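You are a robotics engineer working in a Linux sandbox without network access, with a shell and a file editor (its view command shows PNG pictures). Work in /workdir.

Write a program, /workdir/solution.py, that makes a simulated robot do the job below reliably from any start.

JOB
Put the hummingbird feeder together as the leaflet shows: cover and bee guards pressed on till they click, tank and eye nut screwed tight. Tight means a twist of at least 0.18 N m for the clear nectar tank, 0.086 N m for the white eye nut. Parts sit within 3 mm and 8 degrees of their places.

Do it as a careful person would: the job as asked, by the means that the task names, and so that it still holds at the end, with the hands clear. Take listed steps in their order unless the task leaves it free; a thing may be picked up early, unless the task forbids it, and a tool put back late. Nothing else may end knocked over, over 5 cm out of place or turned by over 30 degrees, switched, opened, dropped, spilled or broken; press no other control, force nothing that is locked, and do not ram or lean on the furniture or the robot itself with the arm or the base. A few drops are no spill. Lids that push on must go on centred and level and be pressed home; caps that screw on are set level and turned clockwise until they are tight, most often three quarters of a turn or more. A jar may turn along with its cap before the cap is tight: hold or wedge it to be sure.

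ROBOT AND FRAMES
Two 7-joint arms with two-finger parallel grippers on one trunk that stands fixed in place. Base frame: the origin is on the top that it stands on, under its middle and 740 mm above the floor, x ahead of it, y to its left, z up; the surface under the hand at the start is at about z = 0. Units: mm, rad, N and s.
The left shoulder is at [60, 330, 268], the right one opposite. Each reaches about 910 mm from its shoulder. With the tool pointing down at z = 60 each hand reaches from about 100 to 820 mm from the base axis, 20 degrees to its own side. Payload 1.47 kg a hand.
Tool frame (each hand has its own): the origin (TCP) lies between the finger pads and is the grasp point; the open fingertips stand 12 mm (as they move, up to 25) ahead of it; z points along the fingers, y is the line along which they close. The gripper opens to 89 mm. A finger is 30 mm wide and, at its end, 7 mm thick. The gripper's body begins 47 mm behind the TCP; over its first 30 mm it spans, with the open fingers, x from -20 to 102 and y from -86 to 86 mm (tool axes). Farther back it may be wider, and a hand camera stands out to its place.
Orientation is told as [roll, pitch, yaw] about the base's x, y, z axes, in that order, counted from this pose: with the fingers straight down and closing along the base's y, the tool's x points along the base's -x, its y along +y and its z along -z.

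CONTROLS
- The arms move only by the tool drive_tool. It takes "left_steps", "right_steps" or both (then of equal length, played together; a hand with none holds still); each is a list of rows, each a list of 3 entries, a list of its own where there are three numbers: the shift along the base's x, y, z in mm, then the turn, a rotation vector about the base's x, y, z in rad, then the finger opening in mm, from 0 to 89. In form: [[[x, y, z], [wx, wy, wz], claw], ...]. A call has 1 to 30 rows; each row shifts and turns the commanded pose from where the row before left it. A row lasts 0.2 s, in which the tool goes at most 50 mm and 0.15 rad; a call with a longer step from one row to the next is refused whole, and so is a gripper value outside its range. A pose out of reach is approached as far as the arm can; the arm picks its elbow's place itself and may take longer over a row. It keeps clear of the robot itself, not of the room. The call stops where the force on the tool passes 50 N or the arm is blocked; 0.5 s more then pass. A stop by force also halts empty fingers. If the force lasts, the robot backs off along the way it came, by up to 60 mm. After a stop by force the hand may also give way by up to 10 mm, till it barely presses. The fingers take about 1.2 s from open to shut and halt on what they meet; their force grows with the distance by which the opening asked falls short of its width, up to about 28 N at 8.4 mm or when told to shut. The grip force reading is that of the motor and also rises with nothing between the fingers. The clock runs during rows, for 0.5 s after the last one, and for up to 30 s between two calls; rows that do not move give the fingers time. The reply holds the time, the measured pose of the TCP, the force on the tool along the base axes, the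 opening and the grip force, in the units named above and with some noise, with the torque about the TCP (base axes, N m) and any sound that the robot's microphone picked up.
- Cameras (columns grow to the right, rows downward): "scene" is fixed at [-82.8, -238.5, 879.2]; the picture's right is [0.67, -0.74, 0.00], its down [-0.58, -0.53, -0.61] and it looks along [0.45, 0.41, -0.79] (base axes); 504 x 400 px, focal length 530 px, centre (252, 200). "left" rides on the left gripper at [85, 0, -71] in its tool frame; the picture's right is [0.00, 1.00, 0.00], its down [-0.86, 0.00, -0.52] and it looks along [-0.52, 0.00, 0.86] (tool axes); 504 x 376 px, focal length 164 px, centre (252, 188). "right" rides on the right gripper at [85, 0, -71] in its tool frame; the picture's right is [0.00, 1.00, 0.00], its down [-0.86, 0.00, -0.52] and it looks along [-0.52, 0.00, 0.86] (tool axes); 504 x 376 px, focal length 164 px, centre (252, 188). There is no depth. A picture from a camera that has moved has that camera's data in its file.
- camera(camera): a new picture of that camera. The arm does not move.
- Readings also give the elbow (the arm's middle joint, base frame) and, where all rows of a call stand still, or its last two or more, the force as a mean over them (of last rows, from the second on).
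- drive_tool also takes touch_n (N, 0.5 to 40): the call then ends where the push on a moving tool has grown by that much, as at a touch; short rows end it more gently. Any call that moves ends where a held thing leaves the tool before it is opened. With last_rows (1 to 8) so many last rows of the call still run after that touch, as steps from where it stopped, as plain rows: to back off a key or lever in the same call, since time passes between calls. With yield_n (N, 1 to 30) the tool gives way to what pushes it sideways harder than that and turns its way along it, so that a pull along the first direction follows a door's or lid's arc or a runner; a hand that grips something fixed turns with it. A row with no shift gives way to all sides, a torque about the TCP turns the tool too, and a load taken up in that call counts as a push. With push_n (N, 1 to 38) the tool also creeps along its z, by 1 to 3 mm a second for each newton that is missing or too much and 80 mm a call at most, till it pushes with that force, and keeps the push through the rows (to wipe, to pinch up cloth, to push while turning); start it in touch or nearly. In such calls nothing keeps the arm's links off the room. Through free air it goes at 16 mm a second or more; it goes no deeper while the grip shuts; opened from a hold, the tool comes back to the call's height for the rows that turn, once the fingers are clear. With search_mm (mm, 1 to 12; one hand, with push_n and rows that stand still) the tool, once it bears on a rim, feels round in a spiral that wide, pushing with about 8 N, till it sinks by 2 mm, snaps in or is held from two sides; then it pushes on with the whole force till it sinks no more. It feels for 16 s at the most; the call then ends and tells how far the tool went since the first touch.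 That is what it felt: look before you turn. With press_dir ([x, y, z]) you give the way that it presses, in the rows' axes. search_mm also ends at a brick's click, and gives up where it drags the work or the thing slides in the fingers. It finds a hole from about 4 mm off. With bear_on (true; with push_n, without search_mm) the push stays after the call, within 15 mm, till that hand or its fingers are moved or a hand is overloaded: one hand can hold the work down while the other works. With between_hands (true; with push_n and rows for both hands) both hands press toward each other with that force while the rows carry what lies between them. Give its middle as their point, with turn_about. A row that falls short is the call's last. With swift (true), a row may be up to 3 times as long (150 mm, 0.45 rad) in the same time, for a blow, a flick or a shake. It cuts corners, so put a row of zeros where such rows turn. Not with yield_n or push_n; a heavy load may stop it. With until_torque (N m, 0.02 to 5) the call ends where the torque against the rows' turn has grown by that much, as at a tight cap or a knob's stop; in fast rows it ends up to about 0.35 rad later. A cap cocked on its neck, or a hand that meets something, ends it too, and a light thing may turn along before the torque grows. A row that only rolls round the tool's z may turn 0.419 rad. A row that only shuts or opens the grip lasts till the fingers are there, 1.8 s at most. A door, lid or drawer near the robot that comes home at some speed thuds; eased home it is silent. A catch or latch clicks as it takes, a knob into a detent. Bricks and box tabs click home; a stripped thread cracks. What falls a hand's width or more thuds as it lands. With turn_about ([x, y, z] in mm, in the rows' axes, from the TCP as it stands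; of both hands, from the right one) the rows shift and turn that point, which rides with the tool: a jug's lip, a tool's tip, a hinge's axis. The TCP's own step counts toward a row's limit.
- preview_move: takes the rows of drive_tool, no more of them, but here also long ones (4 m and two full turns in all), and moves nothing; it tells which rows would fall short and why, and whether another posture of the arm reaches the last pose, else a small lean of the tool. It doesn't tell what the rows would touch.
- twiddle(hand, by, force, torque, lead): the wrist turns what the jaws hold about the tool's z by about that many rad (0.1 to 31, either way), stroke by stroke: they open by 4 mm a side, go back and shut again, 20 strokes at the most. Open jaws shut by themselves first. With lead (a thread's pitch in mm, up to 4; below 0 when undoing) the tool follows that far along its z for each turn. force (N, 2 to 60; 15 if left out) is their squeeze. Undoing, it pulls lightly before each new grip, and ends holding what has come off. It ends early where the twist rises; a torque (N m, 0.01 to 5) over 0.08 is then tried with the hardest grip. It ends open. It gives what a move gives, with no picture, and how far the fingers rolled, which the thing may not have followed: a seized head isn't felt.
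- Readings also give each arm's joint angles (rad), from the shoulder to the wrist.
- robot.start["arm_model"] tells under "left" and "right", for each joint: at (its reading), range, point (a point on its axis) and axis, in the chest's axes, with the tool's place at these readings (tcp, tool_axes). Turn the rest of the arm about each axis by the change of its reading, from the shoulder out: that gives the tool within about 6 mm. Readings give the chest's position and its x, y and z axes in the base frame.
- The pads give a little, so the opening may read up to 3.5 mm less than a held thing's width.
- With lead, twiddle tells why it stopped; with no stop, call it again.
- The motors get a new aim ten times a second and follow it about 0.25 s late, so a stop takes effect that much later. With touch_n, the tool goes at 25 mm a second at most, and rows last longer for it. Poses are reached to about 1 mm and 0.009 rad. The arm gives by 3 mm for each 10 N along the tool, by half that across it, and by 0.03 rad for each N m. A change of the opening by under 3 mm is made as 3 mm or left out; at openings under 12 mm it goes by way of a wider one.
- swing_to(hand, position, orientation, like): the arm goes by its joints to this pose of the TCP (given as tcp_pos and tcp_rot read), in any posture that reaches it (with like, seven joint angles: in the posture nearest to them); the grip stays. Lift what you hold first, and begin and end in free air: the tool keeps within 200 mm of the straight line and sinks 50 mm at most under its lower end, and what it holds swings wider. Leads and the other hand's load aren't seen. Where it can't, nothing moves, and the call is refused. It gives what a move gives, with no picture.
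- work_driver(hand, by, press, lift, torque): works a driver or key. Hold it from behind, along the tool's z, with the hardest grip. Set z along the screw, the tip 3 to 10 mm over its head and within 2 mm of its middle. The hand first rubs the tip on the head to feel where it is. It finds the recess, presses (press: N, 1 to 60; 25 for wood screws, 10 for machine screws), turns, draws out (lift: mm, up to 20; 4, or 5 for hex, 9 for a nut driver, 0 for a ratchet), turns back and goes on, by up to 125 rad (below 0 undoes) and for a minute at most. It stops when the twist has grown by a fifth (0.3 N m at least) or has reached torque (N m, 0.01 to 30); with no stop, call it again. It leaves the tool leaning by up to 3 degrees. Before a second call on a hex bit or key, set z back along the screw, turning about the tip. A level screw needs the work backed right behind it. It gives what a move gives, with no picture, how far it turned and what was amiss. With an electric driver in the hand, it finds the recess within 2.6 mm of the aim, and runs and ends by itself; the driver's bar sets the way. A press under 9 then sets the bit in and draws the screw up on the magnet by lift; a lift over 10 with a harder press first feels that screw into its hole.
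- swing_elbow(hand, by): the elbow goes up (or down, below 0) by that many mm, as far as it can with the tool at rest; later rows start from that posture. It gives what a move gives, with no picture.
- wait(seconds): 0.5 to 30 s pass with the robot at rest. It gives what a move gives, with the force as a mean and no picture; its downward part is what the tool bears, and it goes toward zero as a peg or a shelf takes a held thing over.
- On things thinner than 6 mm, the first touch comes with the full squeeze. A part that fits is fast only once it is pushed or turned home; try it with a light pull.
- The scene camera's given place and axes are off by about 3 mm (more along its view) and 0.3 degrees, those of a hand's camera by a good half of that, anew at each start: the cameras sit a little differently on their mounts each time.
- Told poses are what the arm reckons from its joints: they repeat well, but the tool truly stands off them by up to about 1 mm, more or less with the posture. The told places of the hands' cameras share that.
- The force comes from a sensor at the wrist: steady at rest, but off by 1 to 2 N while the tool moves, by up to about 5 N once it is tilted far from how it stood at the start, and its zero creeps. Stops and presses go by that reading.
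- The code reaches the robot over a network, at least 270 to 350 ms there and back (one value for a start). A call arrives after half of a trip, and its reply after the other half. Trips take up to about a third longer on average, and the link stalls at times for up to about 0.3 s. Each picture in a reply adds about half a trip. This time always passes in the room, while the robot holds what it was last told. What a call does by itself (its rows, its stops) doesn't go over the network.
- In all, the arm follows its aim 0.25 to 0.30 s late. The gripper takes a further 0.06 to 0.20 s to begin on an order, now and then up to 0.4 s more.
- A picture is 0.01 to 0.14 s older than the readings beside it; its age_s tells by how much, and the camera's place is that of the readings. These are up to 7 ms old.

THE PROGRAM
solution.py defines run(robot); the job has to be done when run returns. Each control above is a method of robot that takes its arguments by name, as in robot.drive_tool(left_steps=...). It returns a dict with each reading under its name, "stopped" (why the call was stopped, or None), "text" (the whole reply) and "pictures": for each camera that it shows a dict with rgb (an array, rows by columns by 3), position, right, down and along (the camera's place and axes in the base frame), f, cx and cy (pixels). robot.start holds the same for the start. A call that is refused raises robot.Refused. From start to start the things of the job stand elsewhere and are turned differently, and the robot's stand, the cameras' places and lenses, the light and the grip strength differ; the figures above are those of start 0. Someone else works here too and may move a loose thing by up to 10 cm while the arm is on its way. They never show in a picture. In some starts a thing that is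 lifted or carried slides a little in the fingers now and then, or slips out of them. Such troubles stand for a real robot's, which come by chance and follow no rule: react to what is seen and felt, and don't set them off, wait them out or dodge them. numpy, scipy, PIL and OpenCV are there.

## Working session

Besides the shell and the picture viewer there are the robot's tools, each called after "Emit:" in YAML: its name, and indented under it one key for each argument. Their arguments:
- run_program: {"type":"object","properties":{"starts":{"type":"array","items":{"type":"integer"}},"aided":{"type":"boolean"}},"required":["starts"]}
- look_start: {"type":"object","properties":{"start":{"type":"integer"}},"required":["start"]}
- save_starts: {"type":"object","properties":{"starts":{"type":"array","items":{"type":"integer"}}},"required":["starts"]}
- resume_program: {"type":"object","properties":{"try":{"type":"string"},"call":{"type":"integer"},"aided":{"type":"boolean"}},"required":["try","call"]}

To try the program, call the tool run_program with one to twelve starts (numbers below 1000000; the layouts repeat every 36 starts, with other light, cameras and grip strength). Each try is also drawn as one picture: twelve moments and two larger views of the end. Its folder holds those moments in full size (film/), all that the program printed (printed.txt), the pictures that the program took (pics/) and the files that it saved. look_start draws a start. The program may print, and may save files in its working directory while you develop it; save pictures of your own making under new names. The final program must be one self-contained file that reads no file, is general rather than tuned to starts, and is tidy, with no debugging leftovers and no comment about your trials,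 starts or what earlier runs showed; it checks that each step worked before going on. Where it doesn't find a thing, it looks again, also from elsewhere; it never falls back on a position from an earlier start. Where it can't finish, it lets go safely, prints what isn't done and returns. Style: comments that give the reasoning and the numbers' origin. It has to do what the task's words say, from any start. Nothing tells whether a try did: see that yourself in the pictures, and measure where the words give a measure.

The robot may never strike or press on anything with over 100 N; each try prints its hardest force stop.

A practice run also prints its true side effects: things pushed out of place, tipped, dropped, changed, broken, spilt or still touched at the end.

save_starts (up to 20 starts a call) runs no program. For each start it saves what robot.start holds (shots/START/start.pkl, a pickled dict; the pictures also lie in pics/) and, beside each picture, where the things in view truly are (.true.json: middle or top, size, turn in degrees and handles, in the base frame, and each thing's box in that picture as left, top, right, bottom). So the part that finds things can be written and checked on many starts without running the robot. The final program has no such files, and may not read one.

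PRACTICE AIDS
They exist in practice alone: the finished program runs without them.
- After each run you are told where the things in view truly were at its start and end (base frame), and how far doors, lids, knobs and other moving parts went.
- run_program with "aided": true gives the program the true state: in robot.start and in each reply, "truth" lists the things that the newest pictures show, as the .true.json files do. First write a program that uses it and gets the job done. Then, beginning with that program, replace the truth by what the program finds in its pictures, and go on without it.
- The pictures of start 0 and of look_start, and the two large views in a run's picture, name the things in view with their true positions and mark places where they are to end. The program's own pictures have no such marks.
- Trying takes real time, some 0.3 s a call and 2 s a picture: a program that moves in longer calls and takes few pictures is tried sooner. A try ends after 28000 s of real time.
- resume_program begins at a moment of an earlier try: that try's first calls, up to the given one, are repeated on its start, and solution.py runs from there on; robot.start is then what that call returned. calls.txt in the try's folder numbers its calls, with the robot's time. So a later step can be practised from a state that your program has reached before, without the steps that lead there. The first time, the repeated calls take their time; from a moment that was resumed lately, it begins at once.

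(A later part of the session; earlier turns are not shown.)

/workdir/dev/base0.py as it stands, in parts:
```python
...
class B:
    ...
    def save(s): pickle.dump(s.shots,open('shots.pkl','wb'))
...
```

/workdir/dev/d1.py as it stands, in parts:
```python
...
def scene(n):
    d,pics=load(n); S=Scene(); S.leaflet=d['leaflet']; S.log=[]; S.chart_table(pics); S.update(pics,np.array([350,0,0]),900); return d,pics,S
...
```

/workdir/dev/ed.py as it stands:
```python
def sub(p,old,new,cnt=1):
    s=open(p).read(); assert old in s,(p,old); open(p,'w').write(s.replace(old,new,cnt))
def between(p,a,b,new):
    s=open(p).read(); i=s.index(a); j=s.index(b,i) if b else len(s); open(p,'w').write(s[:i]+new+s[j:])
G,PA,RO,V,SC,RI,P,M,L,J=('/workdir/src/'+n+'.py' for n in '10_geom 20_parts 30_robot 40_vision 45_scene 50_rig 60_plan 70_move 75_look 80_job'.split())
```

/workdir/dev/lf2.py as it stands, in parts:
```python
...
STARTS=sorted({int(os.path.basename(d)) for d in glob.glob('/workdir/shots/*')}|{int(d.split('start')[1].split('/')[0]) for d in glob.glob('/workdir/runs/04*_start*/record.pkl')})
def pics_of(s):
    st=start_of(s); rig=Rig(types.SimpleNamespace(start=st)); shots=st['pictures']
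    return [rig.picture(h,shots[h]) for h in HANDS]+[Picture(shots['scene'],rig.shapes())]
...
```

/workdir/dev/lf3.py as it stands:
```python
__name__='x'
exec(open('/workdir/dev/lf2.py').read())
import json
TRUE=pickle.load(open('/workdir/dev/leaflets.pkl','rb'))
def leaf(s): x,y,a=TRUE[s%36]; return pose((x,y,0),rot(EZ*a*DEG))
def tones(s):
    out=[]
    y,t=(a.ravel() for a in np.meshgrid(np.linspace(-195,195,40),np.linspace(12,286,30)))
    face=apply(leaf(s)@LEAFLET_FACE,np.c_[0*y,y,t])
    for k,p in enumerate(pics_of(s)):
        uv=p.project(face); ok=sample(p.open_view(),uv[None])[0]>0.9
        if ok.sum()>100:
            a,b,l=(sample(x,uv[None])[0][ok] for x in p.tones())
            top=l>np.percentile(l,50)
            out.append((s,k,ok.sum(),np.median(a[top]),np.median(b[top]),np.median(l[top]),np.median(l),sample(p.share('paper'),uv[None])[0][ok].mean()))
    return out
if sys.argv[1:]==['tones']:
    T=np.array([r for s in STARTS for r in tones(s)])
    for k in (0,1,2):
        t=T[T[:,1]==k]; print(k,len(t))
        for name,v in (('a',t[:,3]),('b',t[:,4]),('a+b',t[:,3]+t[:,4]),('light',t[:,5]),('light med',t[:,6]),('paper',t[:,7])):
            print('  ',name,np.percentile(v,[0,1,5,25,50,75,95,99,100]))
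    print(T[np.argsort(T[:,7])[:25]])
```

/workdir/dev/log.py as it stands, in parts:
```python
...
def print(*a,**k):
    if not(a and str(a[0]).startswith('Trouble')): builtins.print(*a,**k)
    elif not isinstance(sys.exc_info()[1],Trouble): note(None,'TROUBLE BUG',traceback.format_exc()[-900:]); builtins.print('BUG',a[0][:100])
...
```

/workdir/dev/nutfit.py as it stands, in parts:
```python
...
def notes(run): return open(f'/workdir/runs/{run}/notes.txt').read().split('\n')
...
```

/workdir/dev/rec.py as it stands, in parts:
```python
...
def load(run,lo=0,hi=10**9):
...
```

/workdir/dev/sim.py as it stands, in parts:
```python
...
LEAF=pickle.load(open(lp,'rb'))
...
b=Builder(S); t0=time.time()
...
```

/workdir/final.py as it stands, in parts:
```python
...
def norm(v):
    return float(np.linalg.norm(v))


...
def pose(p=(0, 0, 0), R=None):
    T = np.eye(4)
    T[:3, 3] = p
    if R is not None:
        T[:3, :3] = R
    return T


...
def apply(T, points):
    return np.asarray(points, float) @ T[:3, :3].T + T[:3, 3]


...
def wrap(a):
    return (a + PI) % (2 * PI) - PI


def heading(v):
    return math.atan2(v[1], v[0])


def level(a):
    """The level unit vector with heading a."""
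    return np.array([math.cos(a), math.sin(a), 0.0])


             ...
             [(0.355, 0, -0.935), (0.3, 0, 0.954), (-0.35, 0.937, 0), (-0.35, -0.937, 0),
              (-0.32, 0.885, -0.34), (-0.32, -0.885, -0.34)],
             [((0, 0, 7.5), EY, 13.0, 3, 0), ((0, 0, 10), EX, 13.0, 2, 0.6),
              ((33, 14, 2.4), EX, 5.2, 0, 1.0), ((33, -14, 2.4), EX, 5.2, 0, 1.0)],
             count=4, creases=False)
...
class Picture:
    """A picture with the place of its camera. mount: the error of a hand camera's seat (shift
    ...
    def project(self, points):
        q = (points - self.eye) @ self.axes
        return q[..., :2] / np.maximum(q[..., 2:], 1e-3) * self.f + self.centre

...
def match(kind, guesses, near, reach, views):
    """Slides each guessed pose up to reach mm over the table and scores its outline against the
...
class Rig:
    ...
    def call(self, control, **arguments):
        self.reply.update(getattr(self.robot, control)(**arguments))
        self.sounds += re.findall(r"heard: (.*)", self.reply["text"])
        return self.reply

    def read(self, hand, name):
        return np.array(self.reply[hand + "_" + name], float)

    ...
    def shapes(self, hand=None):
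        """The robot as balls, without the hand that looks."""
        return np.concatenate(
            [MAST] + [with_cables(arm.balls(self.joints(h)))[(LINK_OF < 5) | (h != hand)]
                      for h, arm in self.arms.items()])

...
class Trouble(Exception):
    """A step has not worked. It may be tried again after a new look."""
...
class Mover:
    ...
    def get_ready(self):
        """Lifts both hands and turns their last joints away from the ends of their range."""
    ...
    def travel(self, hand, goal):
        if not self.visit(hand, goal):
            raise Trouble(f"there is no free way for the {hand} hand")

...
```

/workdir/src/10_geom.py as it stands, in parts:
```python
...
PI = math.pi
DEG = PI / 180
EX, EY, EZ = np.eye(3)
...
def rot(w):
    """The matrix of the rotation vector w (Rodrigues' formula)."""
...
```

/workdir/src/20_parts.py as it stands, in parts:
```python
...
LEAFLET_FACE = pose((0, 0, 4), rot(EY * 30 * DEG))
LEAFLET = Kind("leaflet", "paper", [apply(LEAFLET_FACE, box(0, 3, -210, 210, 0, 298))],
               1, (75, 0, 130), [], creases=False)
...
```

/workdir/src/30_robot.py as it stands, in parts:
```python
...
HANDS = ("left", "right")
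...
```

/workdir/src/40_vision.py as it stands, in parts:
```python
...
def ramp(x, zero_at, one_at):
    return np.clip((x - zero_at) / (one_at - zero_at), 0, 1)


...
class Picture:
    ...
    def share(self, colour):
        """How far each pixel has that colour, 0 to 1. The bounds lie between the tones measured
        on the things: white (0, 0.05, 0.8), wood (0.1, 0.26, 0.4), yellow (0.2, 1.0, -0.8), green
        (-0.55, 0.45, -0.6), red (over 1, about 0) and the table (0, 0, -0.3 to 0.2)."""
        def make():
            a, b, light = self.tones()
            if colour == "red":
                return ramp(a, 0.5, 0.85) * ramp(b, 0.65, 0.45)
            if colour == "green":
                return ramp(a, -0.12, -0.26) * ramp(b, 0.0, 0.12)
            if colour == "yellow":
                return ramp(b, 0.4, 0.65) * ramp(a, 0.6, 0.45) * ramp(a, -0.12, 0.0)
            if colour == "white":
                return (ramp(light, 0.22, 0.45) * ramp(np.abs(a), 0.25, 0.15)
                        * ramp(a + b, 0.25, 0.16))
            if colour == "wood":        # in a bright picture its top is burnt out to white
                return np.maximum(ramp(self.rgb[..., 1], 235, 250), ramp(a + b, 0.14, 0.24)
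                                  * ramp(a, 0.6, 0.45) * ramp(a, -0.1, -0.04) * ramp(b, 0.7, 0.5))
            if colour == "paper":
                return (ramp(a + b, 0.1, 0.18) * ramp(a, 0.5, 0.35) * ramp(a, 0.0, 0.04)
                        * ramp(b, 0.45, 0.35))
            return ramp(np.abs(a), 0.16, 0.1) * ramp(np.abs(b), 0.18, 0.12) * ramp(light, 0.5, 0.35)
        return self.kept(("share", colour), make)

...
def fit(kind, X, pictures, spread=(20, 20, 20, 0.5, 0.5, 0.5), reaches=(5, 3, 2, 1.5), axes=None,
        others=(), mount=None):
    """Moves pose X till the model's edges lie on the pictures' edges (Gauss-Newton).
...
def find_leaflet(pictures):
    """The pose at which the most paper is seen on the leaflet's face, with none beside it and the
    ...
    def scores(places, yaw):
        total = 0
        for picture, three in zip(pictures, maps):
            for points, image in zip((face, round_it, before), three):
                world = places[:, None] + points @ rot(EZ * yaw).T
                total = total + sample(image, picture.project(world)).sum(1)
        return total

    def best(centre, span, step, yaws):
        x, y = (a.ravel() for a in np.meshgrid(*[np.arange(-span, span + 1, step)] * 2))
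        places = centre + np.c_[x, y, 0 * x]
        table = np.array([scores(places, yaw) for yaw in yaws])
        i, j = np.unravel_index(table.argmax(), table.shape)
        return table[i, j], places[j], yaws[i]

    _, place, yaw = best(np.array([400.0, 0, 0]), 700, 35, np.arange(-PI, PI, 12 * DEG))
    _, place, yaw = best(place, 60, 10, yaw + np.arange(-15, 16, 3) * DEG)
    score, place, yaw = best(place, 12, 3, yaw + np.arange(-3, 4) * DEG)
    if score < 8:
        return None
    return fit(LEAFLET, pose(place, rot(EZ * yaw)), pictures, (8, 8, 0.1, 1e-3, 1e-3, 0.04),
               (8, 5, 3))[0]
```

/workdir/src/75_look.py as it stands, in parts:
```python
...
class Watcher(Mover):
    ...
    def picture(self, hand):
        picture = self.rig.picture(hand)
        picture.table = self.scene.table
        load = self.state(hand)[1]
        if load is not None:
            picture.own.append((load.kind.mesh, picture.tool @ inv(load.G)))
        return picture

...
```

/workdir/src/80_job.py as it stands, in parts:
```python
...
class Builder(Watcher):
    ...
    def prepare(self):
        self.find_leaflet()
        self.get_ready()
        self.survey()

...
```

```bash
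cd /workdir && python3 - <<'EOF'
exec(open('dev/ed.py').read())
sub(V,"""            if colour == "paper":
                return (ramp(a + b, 0.1, 0.18) * ramp(a, 0.5, 0.35) * ramp(a, 0.0, 0.04)
                        * ramp(b, 0.45, 0.35))
""","""            if colour == "paper":       # the brighter it shows, the less of its cream is left
                return (ramp(a + b + 0.3 * light, 0.12, 0.2) * ramp(a, 0.3, 0.2)
                        * ramp(a, -0.06, -0.02) * ramp(b, 0.33, 0.25))
""")
sub(V,"""        on the things: white (0, 0.05, 0.8), wood (0.1, 0.26, 0.4), yellow (0.2, 1.0, -0.8), green
        (-0.55, 0.45, -0.6), red (over 1, about 0) and the table (0, 0, -0.3 to 0.2).\"\"\"
""","""        on the things: white (0, 0.05, 0.8), wood (0.1, 0.26, 0.4), paper (0.08, 0.14, 0.4), yellow
        (0.2, 1.0, -0.8), green (-0.55, 0.45, -0.6), red (over 1, about 0) and the table (0, 0, -0.3
        to 0.2).\"\"\"
""")
between(V,"    def best(centre, span, step, yaws):","    return fit(LEAFLET, pose(place","""    def best(centre, span, step, yaws):
        x, y = (a.ravel() for a in np.meshgrid(*[np.arange(-span, span + 1, step)] * 2))
        places = centre + np.c_[x, y, 0 * x]
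        table = np.array([scores(places, yaw) for yaw in yaws])
        i, j = np.unravel_index(table.argmax(), table.shape)
        return table[i, j], places[j], yaws[i]

    def best_facing(way):
        _, place, yaw = best(np.array([400.0, 0, 0]), 700, 35, way + np.arange(-24, 25, 12) * DEG)
        _, place, yaw = best(place, 60, 10, yaw + np.arange(-15, 16, 3) * DEG)
        return best(place, 12, 3, yaw + np.arange(-3, 4) * DEG)

    # On the coarse grid a wrong pose may score as well as the right one, so several are refined.
    ALLB = sorted((best_facing(k * PI / 3) for k in range(6)), key=lambda b: -b[0]); globals()['ALLB']=ALLB
    score, place, yaw = ALLB[0]
    if score < 8:
        return None
""")
EOF
sed -n "/^def find_leaflet/,/^# ====/p" src/40_vision.py | tail -32
cat > dev/lf5.py <<'EOF'
argv=__import__('sys').argv; __import__('sys').argv=argv[:1]
exec(open('/workdir/dev/lf3.py').read())
out=[]
for s in STARTS[int(argv[1])::2]:
    X=find_leaflet(pics_of(s)); t=TRUE[s%36]
    err=np.r_[X[:2,3]-t[:2],heading(X[:3,0])/DEG-t[2]]
    far=[b[0] for b in ALLB if abs(wrap(b[2]-t[2]*DEG))>20*DEG or norm(b[1][:2]-t[:2])>100]
    out.append(np.r_[s,ALLB[0][0],max(far),err])
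np.save(f'/tmp/lf{argv[1]}.npy',out)
EOF
time (python3 dev/lf5.py 0 & python3 dev/lf5.py 1; wait); python3 - <<'EOF'
import numpy as np
np.set_printoptions(precision=1,suppress=True,linewidth=170)
T=np.r_[np.load('/tmp/lf0.npy'),np.load('/tmp/lf1.npy')]
m=T[:,1]-T[:,2]
print('true',np.percentile(T[:,1],[0,1,5,50]),'margin',np.percentile(m,[0,1,5,50])); print(T[np.argsort(m)[:8]]); print(np.abs(T[:,3:]).max(0))
EOF
```

```text
    for p in pictures:
        paper, seen = np.maximum(p.share("paper"), 0.4 * p.share("red")), p.open_view()
        maps.append([cv2.blur(m * seen, (5, 5)) for m in
                     (paper - 0.4, -paper, 1.5 * (p.share("table") - 0.6))])

    def scores(places, yaw):
        total = 0
        for picture, three in zip(pictures, maps):
            for points, image in zip((face, round_it, before), three):
                world = places[:, None] + points @ rot(EZ * yaw).T
                total = total + sample(image, picture.project(world)).sum(1)
        return total

    def best(centre, span, step, yaws):
        x, y = (a.ravel() for a in np.meshgrid(*[np.arange(-span, span + 1, step)] * 2))
        places = centre + np.c_[x, y, 0 * x]
        table = np.array([scores(places, yaw) for yaw in yaws])
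        i, j = np.unravel_index(table.argmax(), table.shape)
        return table[i, j], places[j], yaws[i]

    def best_facing(way):
        _, place, yaw = best(np.array([400.0, 0, 0]), 700, 35, way + np.arange(-24, 25, 12) * DEG)
        _, place, yaw = best(place, 60, 10, yaw + np.arange(-15, 16, 3) * DEG)
        return best(place, 12, 3, yaw + np.arange(-3, 4) * DEG)

    # On the coarse grid a wrong pose may score as well as the right one, so several are refined.
    ALLB = sorted((best_facing(k * PI / 3) for k in range(6)), key=lambda b: -b[0]); globals()['ALLB']=ALLB
    score, place, yaw = ALLB[0]
    if score < 8:
        return None
    return fit(LEAFLET, pose(place, rot(EZ * yaw)), pictures, (8, 8, 0.1, 1e-3, 1e-3, 0.04),
               (8, 5, 3))[0]
true [35.2 42.8 52.1 63. ] margin [ 0.4  3.9  7.1 18.7]
[[  51.    63.    62.6    0.1    0.9   -0.3]
 [   9.    60.8   59.6   -0.1   -0.     0.3]
 [  35.    60.8   57.4    1.4   -1.3   -0.3]
 [1092.    42.4   37.6    0.9   -0.9    0. ]
 [1164.    35.2   30.4   -2.4    0.     0.2]
 [1128.    41.4   36.1   -0.7   -3.3   -0.2]
 [  13.    53.7   48.2   -2.2   -0.    -0.3]
 [1064.    56.9   50.8    0.2    0.5    0.5]]
[20.8  6.6  4.4]
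real	1m58.484s
user	3m16.217s
sys	0m36.095s
```

```bash
cd /workdir && cat > /tmp/q.py <<'EOF'
import sys; sys.argv=sys.argv[:1]
exec(open('/workdir/dev/lf3.py').read())
T=np.r_[np.load('/tmp/lf0.npy'),np.load('/tmp/lf1.npy')]
print(T[np.argsort(-np.abs(T[:,3]))[:4]])
rows=[]
for s in (51,9,35,int(T[np.abs(T[:,3]).argmax(),0])):
    pics=pics_of(s); X=find_leaflet(pics); print(s,TRUE[s%36],[(round(float(b[0]),1),b[1][:2].tolist(),round(b[2]/DEG)) for b in ALLB[:3]])
    row=[]
    for p in pics:
        im=p.rgb.astype(np.uint8).copy()
        for Y,col in ((X,(0,255,255)),(pose(ALLB[1][1],rot(EZ*ALLB[1][2])),(255,0,255))):
            c=p.project(apply(Y@LEAFLET_FACE,[(0,-210,0),(0,210,0),(0,210,298),(0,-210,298)]))
            cv2.polylines(im,[np.clip(c,-3000,3000).astype(np.int32)],True,col,1)
        row.append(cv2.resize(im[:376],(378,282),interpolation=cv2.INTER_AREA))
    rows.append(np.concatenate(row,1))
cv2.imwrite('v/a.png',np.concatenate(rows,0)[...,::-1])
EOF
python3 /tmp/q.py
```

```text
[[1062.     54.42   44.91   20.77   -5.12    4.44]
 [1031.     54.74   46.88   13.51    1.08   -2.27]
 [  40.     55.75   43.68   -8.31   -0.01    0.45]
 [1022.     60.25   45.28    8.05   -0.78    0.77]]
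51 [560.15 105.77  -1.15] [(63.0, [578.0, 108.0], -1), (62.6, [673.0, 157.0], 142), (62.4, [673.0, 158.0], 142)]
9 [576.79  59.01  -0.78] [(60.8, [575.0, 60.0], 0), (59.6, [676.0, 58.0], 148), (55.5, [699.0, 73.0], 220)]
35 [575.59 142.4   -1.59] [(60.8, [575.0, 143.0], 0), (57.4, [652.0, 143.0], 180), (45.8, [623.0, 98.0], 18)]
1062 [571.22  89.88  -0.02] [(54.4, [592.0, 92.0], 0), (44.9, [648.0, 84.0], 177), (42.0, [679.0, 116.0], 204)]
```

View /workdir/v/a.png

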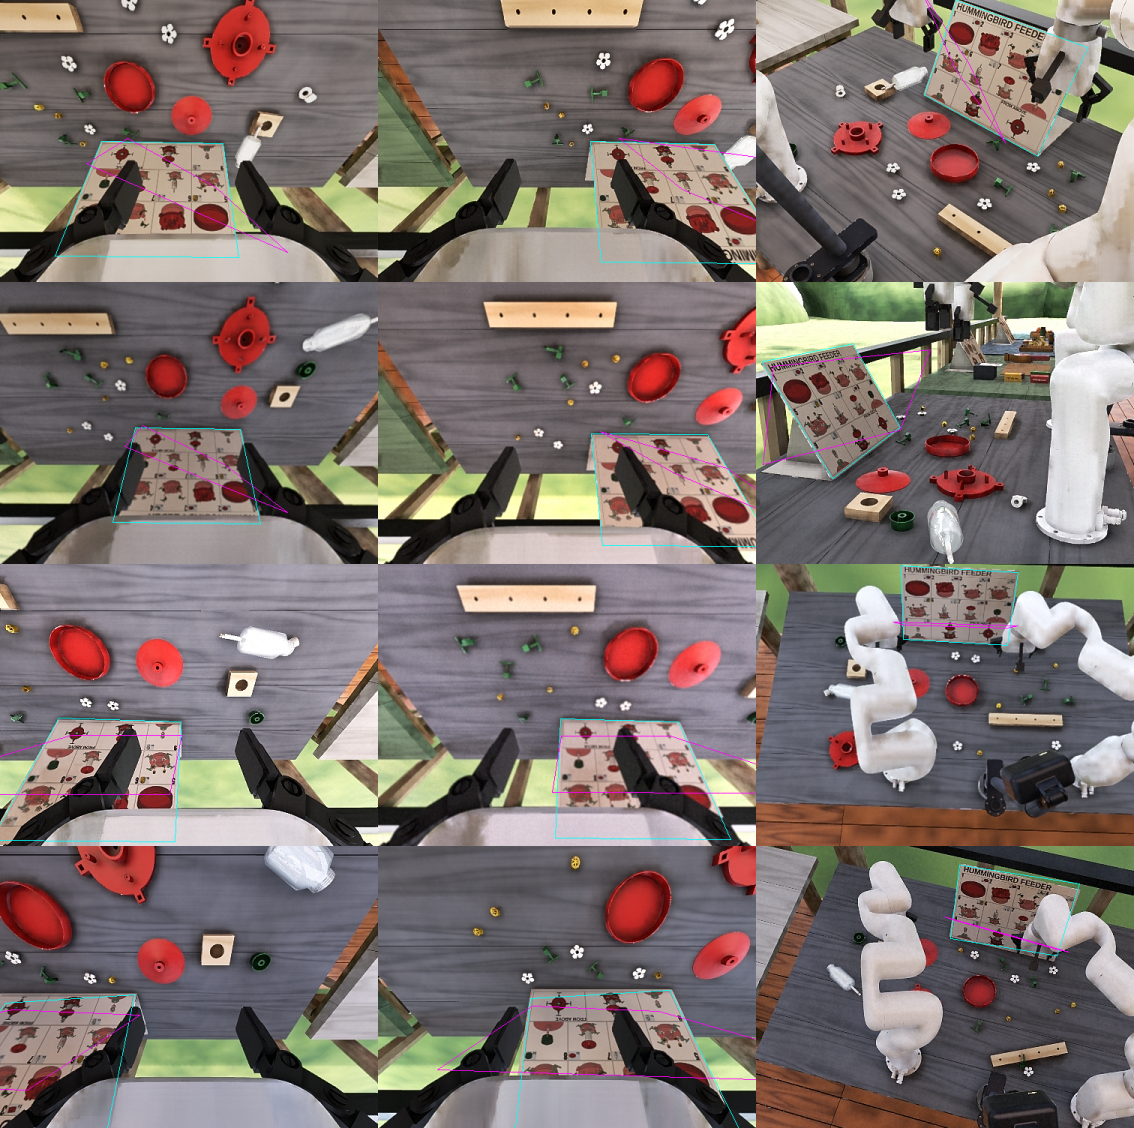

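```bash
cd /workdir && python3 - <<'EOF'
exec(open('dev/ed.py').read())
sub(V,"""        return total

    def best(centre""","""        return np.where(places @ level(yaw) > 0, total, 0)      # it faces the robot's side

    def best(centre""")
EOF
time (python3 dev/lf5.py 0 & python3 dev/lf5.py 1; wait); python3 - <<'EOF'
import numpy as np
np.set_printoptions(precision=1,suppress=True,linewidth=170)
T=np.r_[np.load('/tmp/lf0.npy'),np.load('/tmp/lf1.npy')]
m=T[:,1]-T[:,2]
print('true',np.percentile(T[:,1],[0,1,5,50]),'margin',np.percentile(m,[0,1,5,50])); print(T[np.argsort(m)[:8]]); print(np.abs(T[:,3:]).max(0))
EOF
cat > /tmp/q.py <<'EOF'
import sys; sys.argv=sys.argv[:1]
exec(open('/workdir/dev/lf3.py').read())
import re
for d in sorted(glob.glob('runs/04[0235]_start*/notes.txt')):
    run=d.split('/')[1]; s=int(run.split('start')[1])
    m=re.match(r'#(\d+) \d+s survey',open(d).readline())
    if not m: continue
    w,P=load(run,0,int(m[1])); pics=[P[k] for k in sorted(P)][:12]; t=TRUE[s%36]; t0=time.time()
    e=lambda X: np.r_[X[:2,3]-t[:2],heading(X[:3,0])/DEG-t[2]].round(1)
    X=find_leaflet(pics); t1=time.time()
    Y,f=fit(LEAFLET,w.scene.leaflet@pose((20,-5,0),rot(EZ*4*DEG)),pics,(8,8,.1,1e-3,1e-3,.04),(8,5,3))
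    print(run,len(pics),e(w.scene.leaflet),e(X),[round(float(b[0])) for b in ALLB[:3]],f'{t1-t0:.1f}s',e(Y),round(f,2))
EOF
python3 /tmp/q.py
```

```text
true [35.2 42.8 52.1 63. ] margin [ 4.9  6.5 11.4 23.2]
[[1164.    35.2   30.4   -2.4    0.     0.2]
 [1128.    41.4   36.1   -0.7   -3.3   -0.2]
 [1092.    42.4   36.1    0.9   -0.9    0. ]
 [1040.    66.1   59.2   -3.3   -0.7    0.2]
 [  47.    55.2   48.1    1.2   -0.8    0.2]
 [  45.    63.    55.9    5.1    2.1   -0.6]
 [  61.    61.6   53.5    1.1   -1.6    0.3]
 [  51.    63.    54.9    0.1    0.9   -0.3]]
[20.8  6.6  4.4]
040_start38 12 [-0.6 -1.2  0.3] [ 1.3  1.1 -0.5] [136, 67, 46] 4.4s [18.6  0.   4.8] 0.2
040_start44 12 [ 2.4  3.  -0.7] [ 0.4 -0.1  0.3] [165, 104, 98] 4.7s [17.3 -6.6  5.4] 0.21
040_start45 12 [ 5.1  2.1 -0.6] [ 2.4 -0.1 -0.8] [155, 88, 81] 3.1s [ 25.  -11.2   5.7] 0.21
040_start48 12 [0.  0.1 0.3] [-0.   2.4  0.1] [101, 47, 37] 3.3s [18.2 -4.6  5.2] 0.28
040_start53 12 [-2.3 -0.   0.5] [ 3.4 -2.6  0.4] [128, 80, 71] 3.3s [14.2 -3.1  4.2] 0.3
040_start70 12 [-2.9 -2.  -0. ] [-0.9 -0.9  0.6] [165, 109, 108] 3.3s [12.5 -6.5  4.9] 0.32
042_start39 12 [ 0.  -0.   0.2] [-0.4 -3.3  0.3] [152, 86, 85] 3.4s [17.2 -8.2  5.4] 0.34
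042_start41 12 [-0.5  1.2 -0.1] [ 0.1 -0.7  0. ] [139, 76, 72] 3.3s [16.2 -0.4  5.1] 0.24
042_start42 12 [-3.5 -0.1 -0. ] [0.9 0.1 0.1] [141, 80, 69] 3.3s [15.7 -3.5  3.9] 0.36
042_start43 12 [-0.  -0.  -0.4] [-1.9  1.7 -0.3] [159, 88, 60] 3.2s [15.7 -4.1  4.8] 0.31
042_start46 9 [ 1.8 -2.9  0. ] [-3.4  3.   0.3] [79, 79, 38] 2.5s [-21.5 -21.7   6.9] 0.25
042_start47 12 [ 1.2 -0.8  0.2] [-0.4  2.9  0. ] [154, 106, 92] 3.0s [16.6 -3.7  5. ] 0.33
043_start36 12 [ 0.7  0.1 -0.4] [-1.7 -0.2 -0.1] [151, 81, 49] 3.1s [ 21.5 -10.4   5.6] 0.17
043_start37 12 [-2.8 -0.4  0. ] [-1.7  0.9 -0.1] [156, 84, 81] 3.3s [17.2 -4.3  5.3] 0.3
043_start40 12 [-8.3 -0.   0.5] [-4.2 -0.8 -0. ] [156, 96, 92] 3.0s [ 4.2 -4.6  2.7] 0.28
043_start49 12 [5.6 0.4 0.4] [1.4 2.  0.5] [159, 93, 73] 3.1s [17.2 -1.2  5.3] 0.33
043_start50 9 [-6.2  0.4 -0. ] [-2.5 -0.7  0.4] [110, 95, 44] 2.3s [11.6  7.9  4.2] 0.34
043_start51 12 [ 0.1  0.9 -0.3] [ 7.2  4.  -1.6] [149, 99, 86] 3.1s [18.6 -8.9  4.7] 0.24
045_start54 12 [-1.7  0.3 -0.3] [ 0.2 -0.5 -0.1] [154, 83, 74] 3.2s [17.4 -6.5  4.4] 0.23
045_start59 12 [-1.  -0.1 -0.3] [-0.5  0.8 -0.4] [157, 101, 88] 3.3s [15.4 -4.4  4.4] 0.39
045_start60 12 [ 2.4  1.1 -0.1] [-0.4 -0.3  0.2] [148, 110, 89] 3.2s [17.7 -7.8  5.8] 0.34
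045_start61 12 [ 1.1 -1.6  0.3] [-2.3  0.1  0.1] [150, 73, 67] 3.4s [18.3 -6.7  5.5] 0.31
045_start62 12 [-0.2  0.  -0.7] [ 1.9  1.3 -0.1] [158, 88, 81] 3.5s [14.2 -2.8  3.9] 0.31
real	2m1.321s
user	3m17.587s
sys	0m36.343s
```

```bash
cd /workdir && grep -n "def find_leaflet" -B3 -A26 src/75_look.py; grep -n "class Watcher" -A12 src/75_look.py; grep -n "find_leaflet" -r dev/*.py src | grep -v "^dev/lf"; sed -n "/def prepare/,/def free_hands/p" src/80_job.py; cat dev/log.py | head -80
```

```text
48-    def note(self, *words):
49-        pass
50-
51:    def find_leaflet(self):
52-        rig, shots = self.rig, self.rig.robot.start["pictures"]
53-        pictures = [rig.picture(hand, shots[hand]) for hand in HANDS]
54-        self.scene.leaflet = find_leaflet(pictures + [Picture(shots["scene"], rig.shapes())])
55-
56-    def survey(self, turn=0.0):
57-        """Looks the whole table over with both hands, then closer wherever a patch is in doubt."""
58-        scene, pictures = self.scene, []
59-        for hand in HANDS:
60-            arm = self.rig.arms[hand]
61-            for azimuth, radius, lean in SURVEY:
62-                for z, less in itertools.product((300, HIGH), (0, 70, 140)):
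63-                    T = arm.pose_at(arm.side * azimuth * DEG + turn, radius - less, z, 0, 0, -lean)
64-                    if self.can_look_from(self.room(hand), hand, T):
65-                        if self.visit(hand, T, 89.0):
66-                            pictures.append(self.picture(hand))
67-                        break
68-        if scene.leaflet is None:
69-            scene.leaflet = find_leaflet(pictures)
70-        scene.chart_table(pictures)
71-        scene.update(pictures, TABLE_MIDDLE, 900)
72-        for colour, near in list(scene.hints):
73-            if any(kind.colour == colour for kind in scene.missing()):
74-                self.look_round(near)
75-
76-    def viewpoints(self, hand, near, clear, like, others):
77-        """Pairs of tool poses from which the camera sees a place from two sides, the TCP at least
13:class Watcher(Mover):
14-    """Takes the hand cameras to where they see what is needed."""
15-
16-    def __init__(self, robot):
17-        super().__init__(robot)
18-        self.feeder = None          # the covered basin, once the cover is on
19-        self.calibrated = set()
20-        self.tries = 0              # since the last part was fitted; each looks from another side
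21-
22-    def picture(self, hand):
23-        picture = self.rig.picture(hand)
24-        picture.table = self.scene.table
25-        load = self.state(hand)[1]
dev/p1.py:3:    b.find_leaflet(); b.get_ready(); b.step_aside('right'); b.scene.leaflet=None
dev/rec.py:10:    w.find_leaflet()
dev/s1.py:4:    m.leaflet=find_leaflet(pics); m.get_ready(); out=[]; truth={}
dev/sim.py:13:    w=Watcher(types.SimpleNamespace(start=START)); w.find_leaflet(); pickle.dump(w.scene.leaflet,open(lp,'wb'))
dev/sim.py:137:Watcher.find_leaflet=lambda self:setattr(self.scene,'leaflet',LEAF)
dev/t5.py:6:    L=find_leaflet(pics)
src/80_job.py:705:        self.find_leaflet()
src/40_vision.py:347:def find_leaflet(pictures):
src/75_look.py:51:    def find_leaflet(self):
src/75_look.py:54:        self.scene.leaflet = find_leaflet(pictures + [Picture(shots["scene"], rig.shapes())])
src/75_look.py:69:            scene.leaflet = find_leaflet(pictures)
    def prepare(self):
        self.find_leaflet()
        self.get_ready()
        self.survey()

    def go_on(self):
        if self.scene.table is None:
            self.prepare()
        self.recover()
        self.advance(self.next_step())

    def free_hands(self):


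import time, pickle, traceback
np.set_printoptions(precision=2,suppress=True,linewidth=170)
def swivel(arm,q):
    e,w=(T[:3,3] for T in arm.frames(q)[3:5]); d=unit(w-arm.shoulder); up=unit(EZ-d*d[2]); v=e-arm.shoulder; v=v-d*(v@d)
    return math.atan2(v@np.cross(d,up),v@up)
LOG=open('log.txt','w'); NOTES=open('notes.txt','w'); NC=[0]; T0=time.time(); REC=open('record.pkl','wb')
def pack(r):
    r=dict(r); r['pictures']={k:dict(v,rgb=cv2.imencode('.png',np.asarray(v['rgb']))[1]) for k,v in (r.get('pictures') or {}).items()}; return r
_call=Rig.call
def call(self,control,**k):
    t=time.time()
    if NC[0]==0: pickle.dump(pack(self.robot.start),REC)
    try: raw=getattr(self.robot,control)(**k)
    except self.robot.Refused as e:
        NC[0]+=1; pickle.dump((control,str(e)),REC); print(NC[0],control,'REFUSED',e,file=LOG); raise
    pickle.dump((control,pack(raw)),REC); REC.flush()
    class Once:
        def __getattr__(s,n): return lambda **k: raw
    robot,self.robot=self.robot,Once()
    try: r=_call(self,control,**k)
    finally: self.robot=robot
    NC[0]+=1
    hs=[h for h in HANDS if h+'_steps' in k or k.get('hand')==h or k.get('camera')==h] or [h for h in HANDS if self.asked[h]<89][:1]
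    for h in hs:
        extra=[l.replace('the force on the tool changed by as much as was asked','touch').split('; the commanded')[0][:200] for l in r['text'].split('\n') if not any(w in l for w in('tcp_','contact_force','ft_torque','opening:','finger_force','joint angles','_elbow','chest','clock','mean force','joints allow'))]
        opts={a:b for a,b in k.items() if not a.endswith('_steps') and a not in('hand','camera','press_dir')}
        if control in('camera','preview_move'): print(NC[0],control[:3],h[0],[e for e in extra if e not in('taken','every row is in reach')] or '',file=LOG)
        else: print(NC[0],control[:3],h[0],len(k.get(h+'_steps',[])),opts or '','p',r[h+'_tcp_pos'],'r',np.array(r[h+'_tcp_rot']),'F',r[h+'_contact_force'],'Tz',r[h+'_ft_torque'][2],'op',r[h+'_opening'],'sw',round(swivel(self.arms[h],r[h+'_joint angles'])/DEG),'q7',r[h+'_joint angles'][6],extra or '',file=LOG)
    LOG.flush(); return r
Rig.call=call
def show(X): return f"{X[:3,3].round(1)} yaw {heading(X[:3,0])/DEG:.1f} tilt {angle_between(X[:3,2],EZ)/DEG:.1f}"
def fmt(w):
    if isinstance(w,np.ndarray) and w.shape==(4,4): return show(w)
    if isinstance(w,Plan): return f"{w.hand} {type(w.goal).__name__} cost {w.cost:.2f} w {w.width} lean {lean_of(w.pick)/DEG:.0f}>{lean_of(w.rest@w.G)/DEG:.0f} to {w.rest[:3,3].round()}"
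    if isinstance(w,(float,np.floating)): return f"{w:.2f}"
    return str(w)
def note(self,*words):
    for f in (NOTES,LOG): print(f'#{NC[0]} {time.time()-T0:.0f}s',*map(fmt,words),file=f); f.flush()
Watcher.note=note
def spy(cls,name,after):
    f=getattr(cls,name)
    def g(self,*a,**k):
        r=f(self,*a,**k); after(self,r,*a); return r
    setattr(cls,name,g)
spy(Watcher,'survey',lambda s,r,*a:note(s,'survey',[k.name for k in s.scene.missing()],' '.join(f"{t.kind.name.split()[-1][:3]}{t.kind.lie_of(t.X)[0]}:{t.rating:.2f}" for t in s.scene.things if t.kind is not BOWL)))
spy(Watcher,'inspect',lambda s,r,h,t,*a:note(s,'inspect',t.kind.name,t in s.scene.things,t.X,getattr(t,'marks',''),len(s.scene.things)))
_T=Trouble.__init__
def _ti(self,*a): _T(self,*a); note(None,'TROUBLE',*a)
Trouble.__init__=_ti

PICS=[]
spy(Rig,'picture',lambda s,r,*a:(PICS.append(r),setattr(r,'call',NC[0]),len(PICS)>24 and PICS.pop(0)))
class Pk(pickle.Pickler):
    def persistent_id(s,o): return o.name if isinstance(o,Kind) else None
class Up(pickle.Unpickler):
    def persistent_load(s,n): return next(k for k in KINDS+[BOWL] if k.name==n)
def save_state(b):
    def T(t): return None if t is None else dict(t.__dict__)
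    d={k:v for k,v in b.__dict__.items() if k not in('rig','scene','feeder','load')}
    Pk(open(f'state_{NC[0]}.pkl','wb')).dump((d,{k:(v.__dict__ if k=='table' else v) for k,v in b.scene.__dict__.items() if k not in('things','log')},[T(t) for t in b.scene.things],
        None if b.feeder is None else b.scene.things.index(b.feeder),b.rig.mounts,b.rig.asked,b.rig.reply|{'pictures':{}}))
def load_state(b,path):
    d,sc,things,fi,mounts,asked,reply=Up(open(path,'rb')).load()
    b.__dict__.update(d); b.scene.__dict__.update(sc); b.scene.things=[]; b.scene.table=Table(**sc['table'])
    for t in things: x=Thing(t['kind'],t['X']); x.__dict__.update(t); b.scene.things.append(x)
    b.feeder=None if fi is None else b.scene.things[fi]; b.rig.mounts,b.rig.asked=mounts,asked; b.rig.reply.update(reply)
_adv=Builder.advance
def adv(self,step):
    try: save_state(self)
    except Exception: traceback.print_exc(file=LOG)
    note(self,'=====',step.kind.name,'try',self.tries); return _adv(self,step)
Builder.advance=adv
import builtins
def print(*a,**k):
    if not(a and str(a[0]).startswith('Trouble')): builtins.print(*a,**k)
    elif not isinstance(sys.exc_info()[1],Trouble): note(None,'TROUBLE BUG',traceback.format_exc()[-900:]); builtins.print('BUG',a[0][:100])
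import sys; B_=[]
```

```bash
cd /workdir && sed -n 1,20p dev/sim.py | cut -c1-220; grep -n "def camera" -A12 dev/sim.py | cut -c1-220; sed -n 120,175p dev/sim.py | cut -c1-240; cat dev/all.sh; cat dev/r1.py
```

```text
# kinematic dry run with perfect sight: python3 dev/sim.py LAYOUT [seed] ; env DIST=n moves n things, DROP=p
import os,sys,pickle,glob,json,types,time
os.environ['OMP_NUM_THREADS']=os.environ['OPENBLAS_NUM_THREADS']='1'
N=int(sys.argv[1]); SEED=int(sys.argv[2]) if len(sys.argv)>2 else 0
D=f'/tmp/sim/{N}_{SEED}'; os.makedirs(D,exist_ok=True); os.chdir(D)
for f in sorted(glob.glob('/workdir/src/*.py'))+['/workdir/dev/log.py']: exec(compile(open(f).read(),f,'exec'))
cv2.setNumThreads(1); rng=np.random.default_rng(SEED*100+N)
START=pickle.load(open(f'/workdir/shots/{N}/start.pkl','rb'))
pack=lambda r:None
ARMS={h:Arm(START,h) for h in HANDS}
lp=f'/workdir/v/leaflet{N}.pkl'
if not os.path.exists(lp):
    w=Watcher(types.SimpleNamespace(start=START)); w.find_leaflet(); pickle.dump(w.scene.leaflet,open(lp,'wb'))
LEAF=pickle.load(open(lp,'rb'))
TRUE=[]; seen={}
for f in glob.glob(f'/workdir/shots/{N}/pics/*.true.json'):
    for t in json.load(open(f))['things']: seen[t['name'],tuple(t['centre'])]=t
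for t in seen.values():
    k=next(k for k in KINDS if k.name.split()[-1]==t['name'].split()[-1])
    lie=0 if t['tilt']<30 else {TANK:1,NUT:1}.get(k,2 if k is PERCH else 1)
119:    def camera(s,camera):
120-        if camera=='scene': return dict(stopped=None,text='taken',pictures=START['pictures'])
121-        T=s.T[camera]; R=T[:3,:3]
122-        return dict(stopped=None,text='taken',pictures={camera:dict(rgb=np.zeros((376,504,3),np.uint8),f=164,cx=252,cy=188,position=apply(T,CAMERA),right=R@(0,1,0),down=R@(-.856,0,-.517),along=R@(-.517,0,.856))})
123-S=Sim(); WIDTH=[0]; TARGET=[None]; SEATING=[False]
124-def twin(t): return min((u for u in TRUE if u.kind is t.kind or (t.kind is BOWL and u.kind is COVER)),key=lambda u:norm(u.middle-t.middle))
125-def update(self,pictures,centre,half,target=None):
126-    def visible(t): return norm((t.middle-centre)[:2])<half+t.kind.radius and self.views(t.middle+.5*t.kind.radius*PROBES,pictures,[u for u in self.things if norm(u.middle-t.middle)>1])
127-    for t in list(self.things):
128-        if t.seat is None and t.kind is not BOWL and (v:=visible(t)):
129-            u=twin(t)
130-            if norm(u.middle-t.middle)>15 or (S.held and u is S.held[1]): self.things.remove(t)
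131-            else: t.X,t.range=u.X.copy(),min(t.range,norm(v[0].eye-t.middle))
        if camera=='scene': return dict(stopped=None,text='taken',pictures=START['pictures'])
        T=s.T[camera]; R=T[:3,:3]
        return dict(stopped=None,text='taken',pictures={camera:dict(rgb=np.zeros((376,504,3),np.uint8),f=164,cx=252,cy=188,position=apply(T,CAMERA),right=R@(0,1,0),down=R@(-.856,0,-.517),along=R@(-.517,0,.856))})
S=Sim(); WIDTH=[0]; TARGET=[None]; SEATING=[False]
def twin(t): return min((u for u in TRUE if u.kind is t.kind or (t.kind is BOWL and u.kind is COVER)),key=lambda u:norm(u.middle-t.middle))
def update(self,pictures,centre,half,target=None):
    def visible(t): return norm((t.middle-centre)[:2])<half+t.kind.radius and self.views(t.middle+.5*t.kind.radius*PROBES,pictures,[u for u in self.things if norm(u.middle-t.middle)>1])
    for t in list(self.things):
        if t.seat is None and t.kind is not BOWL and (v:=visible(t)):
            u=twin(t)
            if norm(u.middle-t.middle)>15 or (S.held and u is S.held[1]): self.things.remove(t)
            else: t.X,t.range=u.X.copy(),min(t.range,norm(v[0].eye-t.middle))
    for u in TRUE:
        if u.seat is None and not(S.held and u is S.held[1]) and not any(t.kind is u.kind and norm(t.middle-u.middle)<15 for t in self.things) and (v:=visible(u)):
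            t=Thing(u.kind,u.X.copy()); t.rating,t.range=.9,norm(v[0].eye-u.middle); self.things.append(t)
Scene.update=update
Scene.chart_table=lambda self,p:setattr(self,'table',Table(LEAF,np.array([-635,YL]),np.array([215,YH])))
Watcher.find_leaflet=lambda self:setattr(self.scene,'leaflet',LEAF)
Watcher.follow_load=lambda self,p:None
Watcher.measure_feeder=lambda self,p:True
fit=lambda kind,X,*a,**k:(X,1.0)
match=lambda kind,g,*a:[(1.0,g[0])]
Scene.masks=lambda *a:[]
save_state=lambda b:None
_take=Builder.take
def take(self,thing,plan):
    TARGET[0]=u=twin(thing); WIDTH[0]=plan.width; SEATING[0]=False
    if S.dist<int(os.environ.get('DIST',0)) and rng.random()<.2:
        for _ in range(50):
            X=turned(shifted(u.X,level(rng.uniform(0,7))*rng.uniform(60,100)),EZ*rng.normal(),u.middle)
            X=shifted(turned(u.X,EZ*rng.normal(),u.middle),level(rng.uniform(0,7))*rng.uniform(60,100))
            if room_for(u.kind,X,u): u.X=X; S.dist+=1; event('moved',u.kind.name,u.middle.round()); TARGET[0]=None; break
    return _take(self,thing,plan)
Builder.take=take
def lower(self,T,below,force): self.rig.drive(self.load.hand,[T]); return True
Builder.lower=lower
_slide=Builder.slide_in
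def slide(self,step,T):
    SEATING[0]=True; r=_slide(self,step,T); TARGET[0].seat=1
    if step.kind is COVER: next(t for t in TRUE if t.kind is BASIN).seat=1
    return r
Builder.slide_in=slide
Builder.clicked=lambda self:True; Builder.caught=lambda self:True
_tw=[0]
def twist(self,hand): _tw[0]+=1; return 0. if _tw[0]%7 else .5
Rig.twist=twist
def note2(self,*w):
    note(self,*w)
    if w[0]=='DRAW':
        u=next(t for t in TRUE if t.kind is BASIN); u.X=shifted(u.X,-w[1]*LEAF[:3,0]); EV.append('draw')
    if w[0]=='PUSH':
        u=min((t for t in TRUE if t.kind.name==w[1]),key=lambda t:norm(t.middle-w[3][:3,3])); u.X=shifted(u.X,w[4]); EV.append('drag '+w[1])
Watcher.note=note2
Scene.overlap=lambda *a:1.0
b=Builder(S); t0=time.time()
try:
#!/bin/sh
# dev/all.sh SEED layouts...   -> /tmp/sim/all_SEED.txt
cd /workdir; s=$1; shift; : > /tmp/sim/all_$s.txt
echo "$@" | tr ' ' '\n' | xargs -P ${PAR:-2} -I{} sh -c "timeout 1500 python3 dev/sim.py {} $s 2>&1 | grep -v ^Trouble | tail -4 | cut -c1-420 >> /tmp/sim/all_$s.txt"
def run(robot):
    if RESUME:
        start=pickle.load(open(RESUME.rsplit('/',1)[0]+'/record.pkl','rb'))
        robot.start.update({k:v for k,v in start.items() if k not in robot.start})
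    b=Builder(robot); B_.append(b)
    try:
        if RESUME: load_state(b,RESUME); b.tries-=1
        b.build()
        note(b,'END',b.undone()); print('END',b.undone())
    except Exception: traceback.print_exc(file=LOG); LOG.flush(); print(traceback.format_exc()[-600:])
```

```bash
cd /workdir && python3 - <<'EOF'
exec(open('dev/ed.py').read())
sub(V,"""    ALLB = sorted((best_facing(k * PI / 3) for k in range(6)), key=lambda b: -b[0]); globals()['ALLB']=ALLB
    score, place, yaw = ALLB[0]
""","""    score, place, yaw = max((best_facing(k * PI / 3) for k in range(6)), key=lambda b: b[0])
""")
between(L,"    def find_leaflet(self):","        scene, pictures = self.scene, []",'''    def prepare(self):
        """The leaflet tells where the railing is, so it is looked for before the arms travel."""
        rig = self.rig
        overhead = Picture(rig.call("camera", camera="scene")["pictures"]["scene"], rig.shapes())
        first = [overhead] + [rig.picture(hand) for hand in HANDS]
        self.scene.leaflet = find_leaflet(first)
        self.get_ready()
        self.survey(first=first)

    def survey(self, turn=0.0, first=()):
        """Looks the whole table over with both hands, then closer wherever a patch is in doubt.
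        first: the pictures that the leaflet is known from, if it is to be placed better."""
''')
sub(L,"""        if scene.leaflet is None:
            scene.leaflet = find_leaflet(pictures)
""","""        if not pictures:
            raise Trouble("the hands can't get a view of the table")
        if first:
            scene.leaflet = find_leaflet(first + pictures)
""")
sub(J,"""    def prepare(self):
        self.find_leaflet()
        self.get_ready()
        self.survey()

""","")
sub(PA,"""              (-0.32, 0.885, -0.34), (-0.32, -0.885, -0.34)],""","""              (-0.32, 0.885, -0.34), (-0.32, -0.885, -0.34), (-1, 0, 0)],""")
sub(PA,"""              ((33, 14, 2.4), EX, 5.2, 0, 1.0), ((33, -14, 2.4), EX, 5.2, 0, 1.0)],""","""              ((33, 14, 2.4), EX, 5.2, 0, 1.0), ((33, -14, 2.4), EX, 5.2, 0, 1.0),
              ((33, 0, 2.4), EY, 40.0, 0, 2.5)],""")
sub('dev/rec.py',"    w.find_leaflet()\n","""    sh=rig.robot.start['pictures']
    if len(sh)==3: w.scene.leaflet=find_leaflet([rig.picture(h,sh[h]) for h in HANDS]+[Picture(sh['scene'],rig.shapes())])
""")
sub('dev/sim.py',"Watcher.find_leaflet=lambda self:setattr(self.scene,'leaflet',LEAF)","find_leaflet=lambda pictures:LEAF")
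EOF
sed -n 40,80p src/75_look.py; cat dev/again.py; cat dev/cases.py | cut -c1-250
```

```text
                  rotvec(Y @ inv(X)) / DEG, "moved", moved, "found", stays, found)
        load.astray = max(stays, found) < 0.3       # a held part shows half its outline or more
        if moved > 3 and found > max(0.5, stays + 0.2):
            self.note("SLIP")
            load.G, load.slid = inv(Y), True
            for picture in pictures:
                picture.own[1] = (kind.mesh, picture.tool @ Y)

    def note(self, *words):
        pass

    def prepare(self):
        """The leaflet tells where the railing is, so it is looked for before the arms travel."""
        rig = self.rig
        overhead = Picture(rig.call("camera", camera="scene")["pictures"]["scene"], rig.shapes())
        first = [overhead] + [rig.picture(hand) for hand in HANDS]
        self.scene.leaflet = find_leaflet(first)
        self.get_ready()
        self.survey(first=first)

    def survey(self, turn=0.0, first=()):
        """Looks the whole table over with both hands, then closer wherever a patch is in doubt.
        first: the pictures that the leaflet is known from, if it is to be placed better."""
        scene, pictures = self.scene, []
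        for hand in HANDS:
            arm = self.rig.arms[hand]
            for azimuth, radius, lean in SURVEY:
                for z, less in itertools.product((300, HIGH), (0, 70, 140)):
                    T = arm.pose_at(arm.side * azimuth * DEG + turn, radius - less, z, 0, 0, -lean)
                    if self.can_look_from(self.room(hand), hand, T):
                        if self.visit(hand, T, 89.0):
                            pictures.append(self.picture(hand))
                        break
        if not pictures:
            raise Trouble("the hands can't get a view of the table")
        if first:
            scene.leaflet = find_leaflet(first + pictures)
        scene.chart_table(pictures)
        scene.update(pictures, TABLE_MIDDLE, 900)
        for colour, near in list(scene.hints):
            if any(kind.colour == colour for kind in scene.missing()):
# b=again(run,K,upto): feeds the recorded replies from state K through the present code; stops before call upto+1, at a mismatch, or at the first Trouble after `upto`
exec(open('/workdir/dev/st.py').read())
class Halt(BaseException): pass
def fmt(w):
    if isinstance(w,np.ndarray) and w.shape==(4,4): return show(w)
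    if isinstance(w,Plan): return f"{w.hand} {type(w.goal).__name__} cost {w.cost:.2f} w {w.width} lean {lean_of(w.pick)/DEG:.0f}>{lean_of(w.rest@w.G)/DEG:.0f} to {show(w.rest)}"
    return f"{w:.2f}" if isinstance(w,(float,np.floating)) else str(w)
def builder(run,K):
    f=open(f'/workdir/runs/{run}/record.pkl','rb')
    class Robot:
        class Refused(Exception): pass
        start=unpack(pickle.load(f)); n=K; upto=K; halt=None
        def __getattr__(s,name):
            def g(**k):
                if s.n>=s.upto: raise Halt('end')
                c,r=pickle.load(f); s.n+=1
                if c!=name: raise Halt(f'mismatch at {s.n}: {name} vs {c}')
                if isinstance(r,str): raise s.Refused(r)
                return unpack(r)
            return g
    for _ in range(K): pickle.load(f)
    b=Builder(Robot()); d,sc,things,fi,mounts,asked,reply=Up(open(f'/workdir/runs/{run}/state_{K}.pkl','rb')).load()
    b.__dict__.update(d); state(b,f'/workdir/runs/{run}/state_{K}.pkl'); b.rig.asked=asked; b.rig.reply.update(reply)
    return b
def again(run,K,upto,talk=False):
    b=builder(run,K); R=b.rig.robot; R.upto=upto
    Watcher.note=(lambda s,*w:print('#',R.n,*map(fmt,w))) if talk else (lambda s,*w:None)
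    call=Rig.call
    def c(self,control,**k):
        r=call(self,control,**k)
        if R.n>=upto: raise Halt('end')
        return r
    Rig.call=c
    try:
        attempt(b.advance,b.next_step()); b.build()
    except Halt as e: print('halt',R.n,e)
    finally: Rig.call=call
    return b
import sys; seed=sys.argv[1]; mode=sys.argv[2]; sys.argv=['x',seed,'0','perch','block']
exec(open('/workdir/dev/against.py').read())
import collections
res=collections.defaultdict(str); t0=time.time()
for i,(name,where,ok,th,fi) in enumerate(Up(open(f'/tmp/cases_{seed}.pkl','rb')).load()):
    if ok: res[name,where]+='.'; continue
    things=[]
    for k,X,seat in th: t=Thing(k,X); t.seat=seat; things.append(t)
    b.scene.things=things; b.feeder=things[fi]
    s=next(b.pushes(things[-1]),None)
    res[name,where]+='X' if s is None else 'pP'[int(norm(s[2])>50)]
for name in ('eye nut','bee guard','perch','flower'): print(f'{mode} {name:10}',*[f'{w}:{res[name,w]}' for w in ('block','bar','feeder','foot','leaflet')])
print(sum(v.count('X') for v in res.values()),round(time.time()-t0),'s')
```

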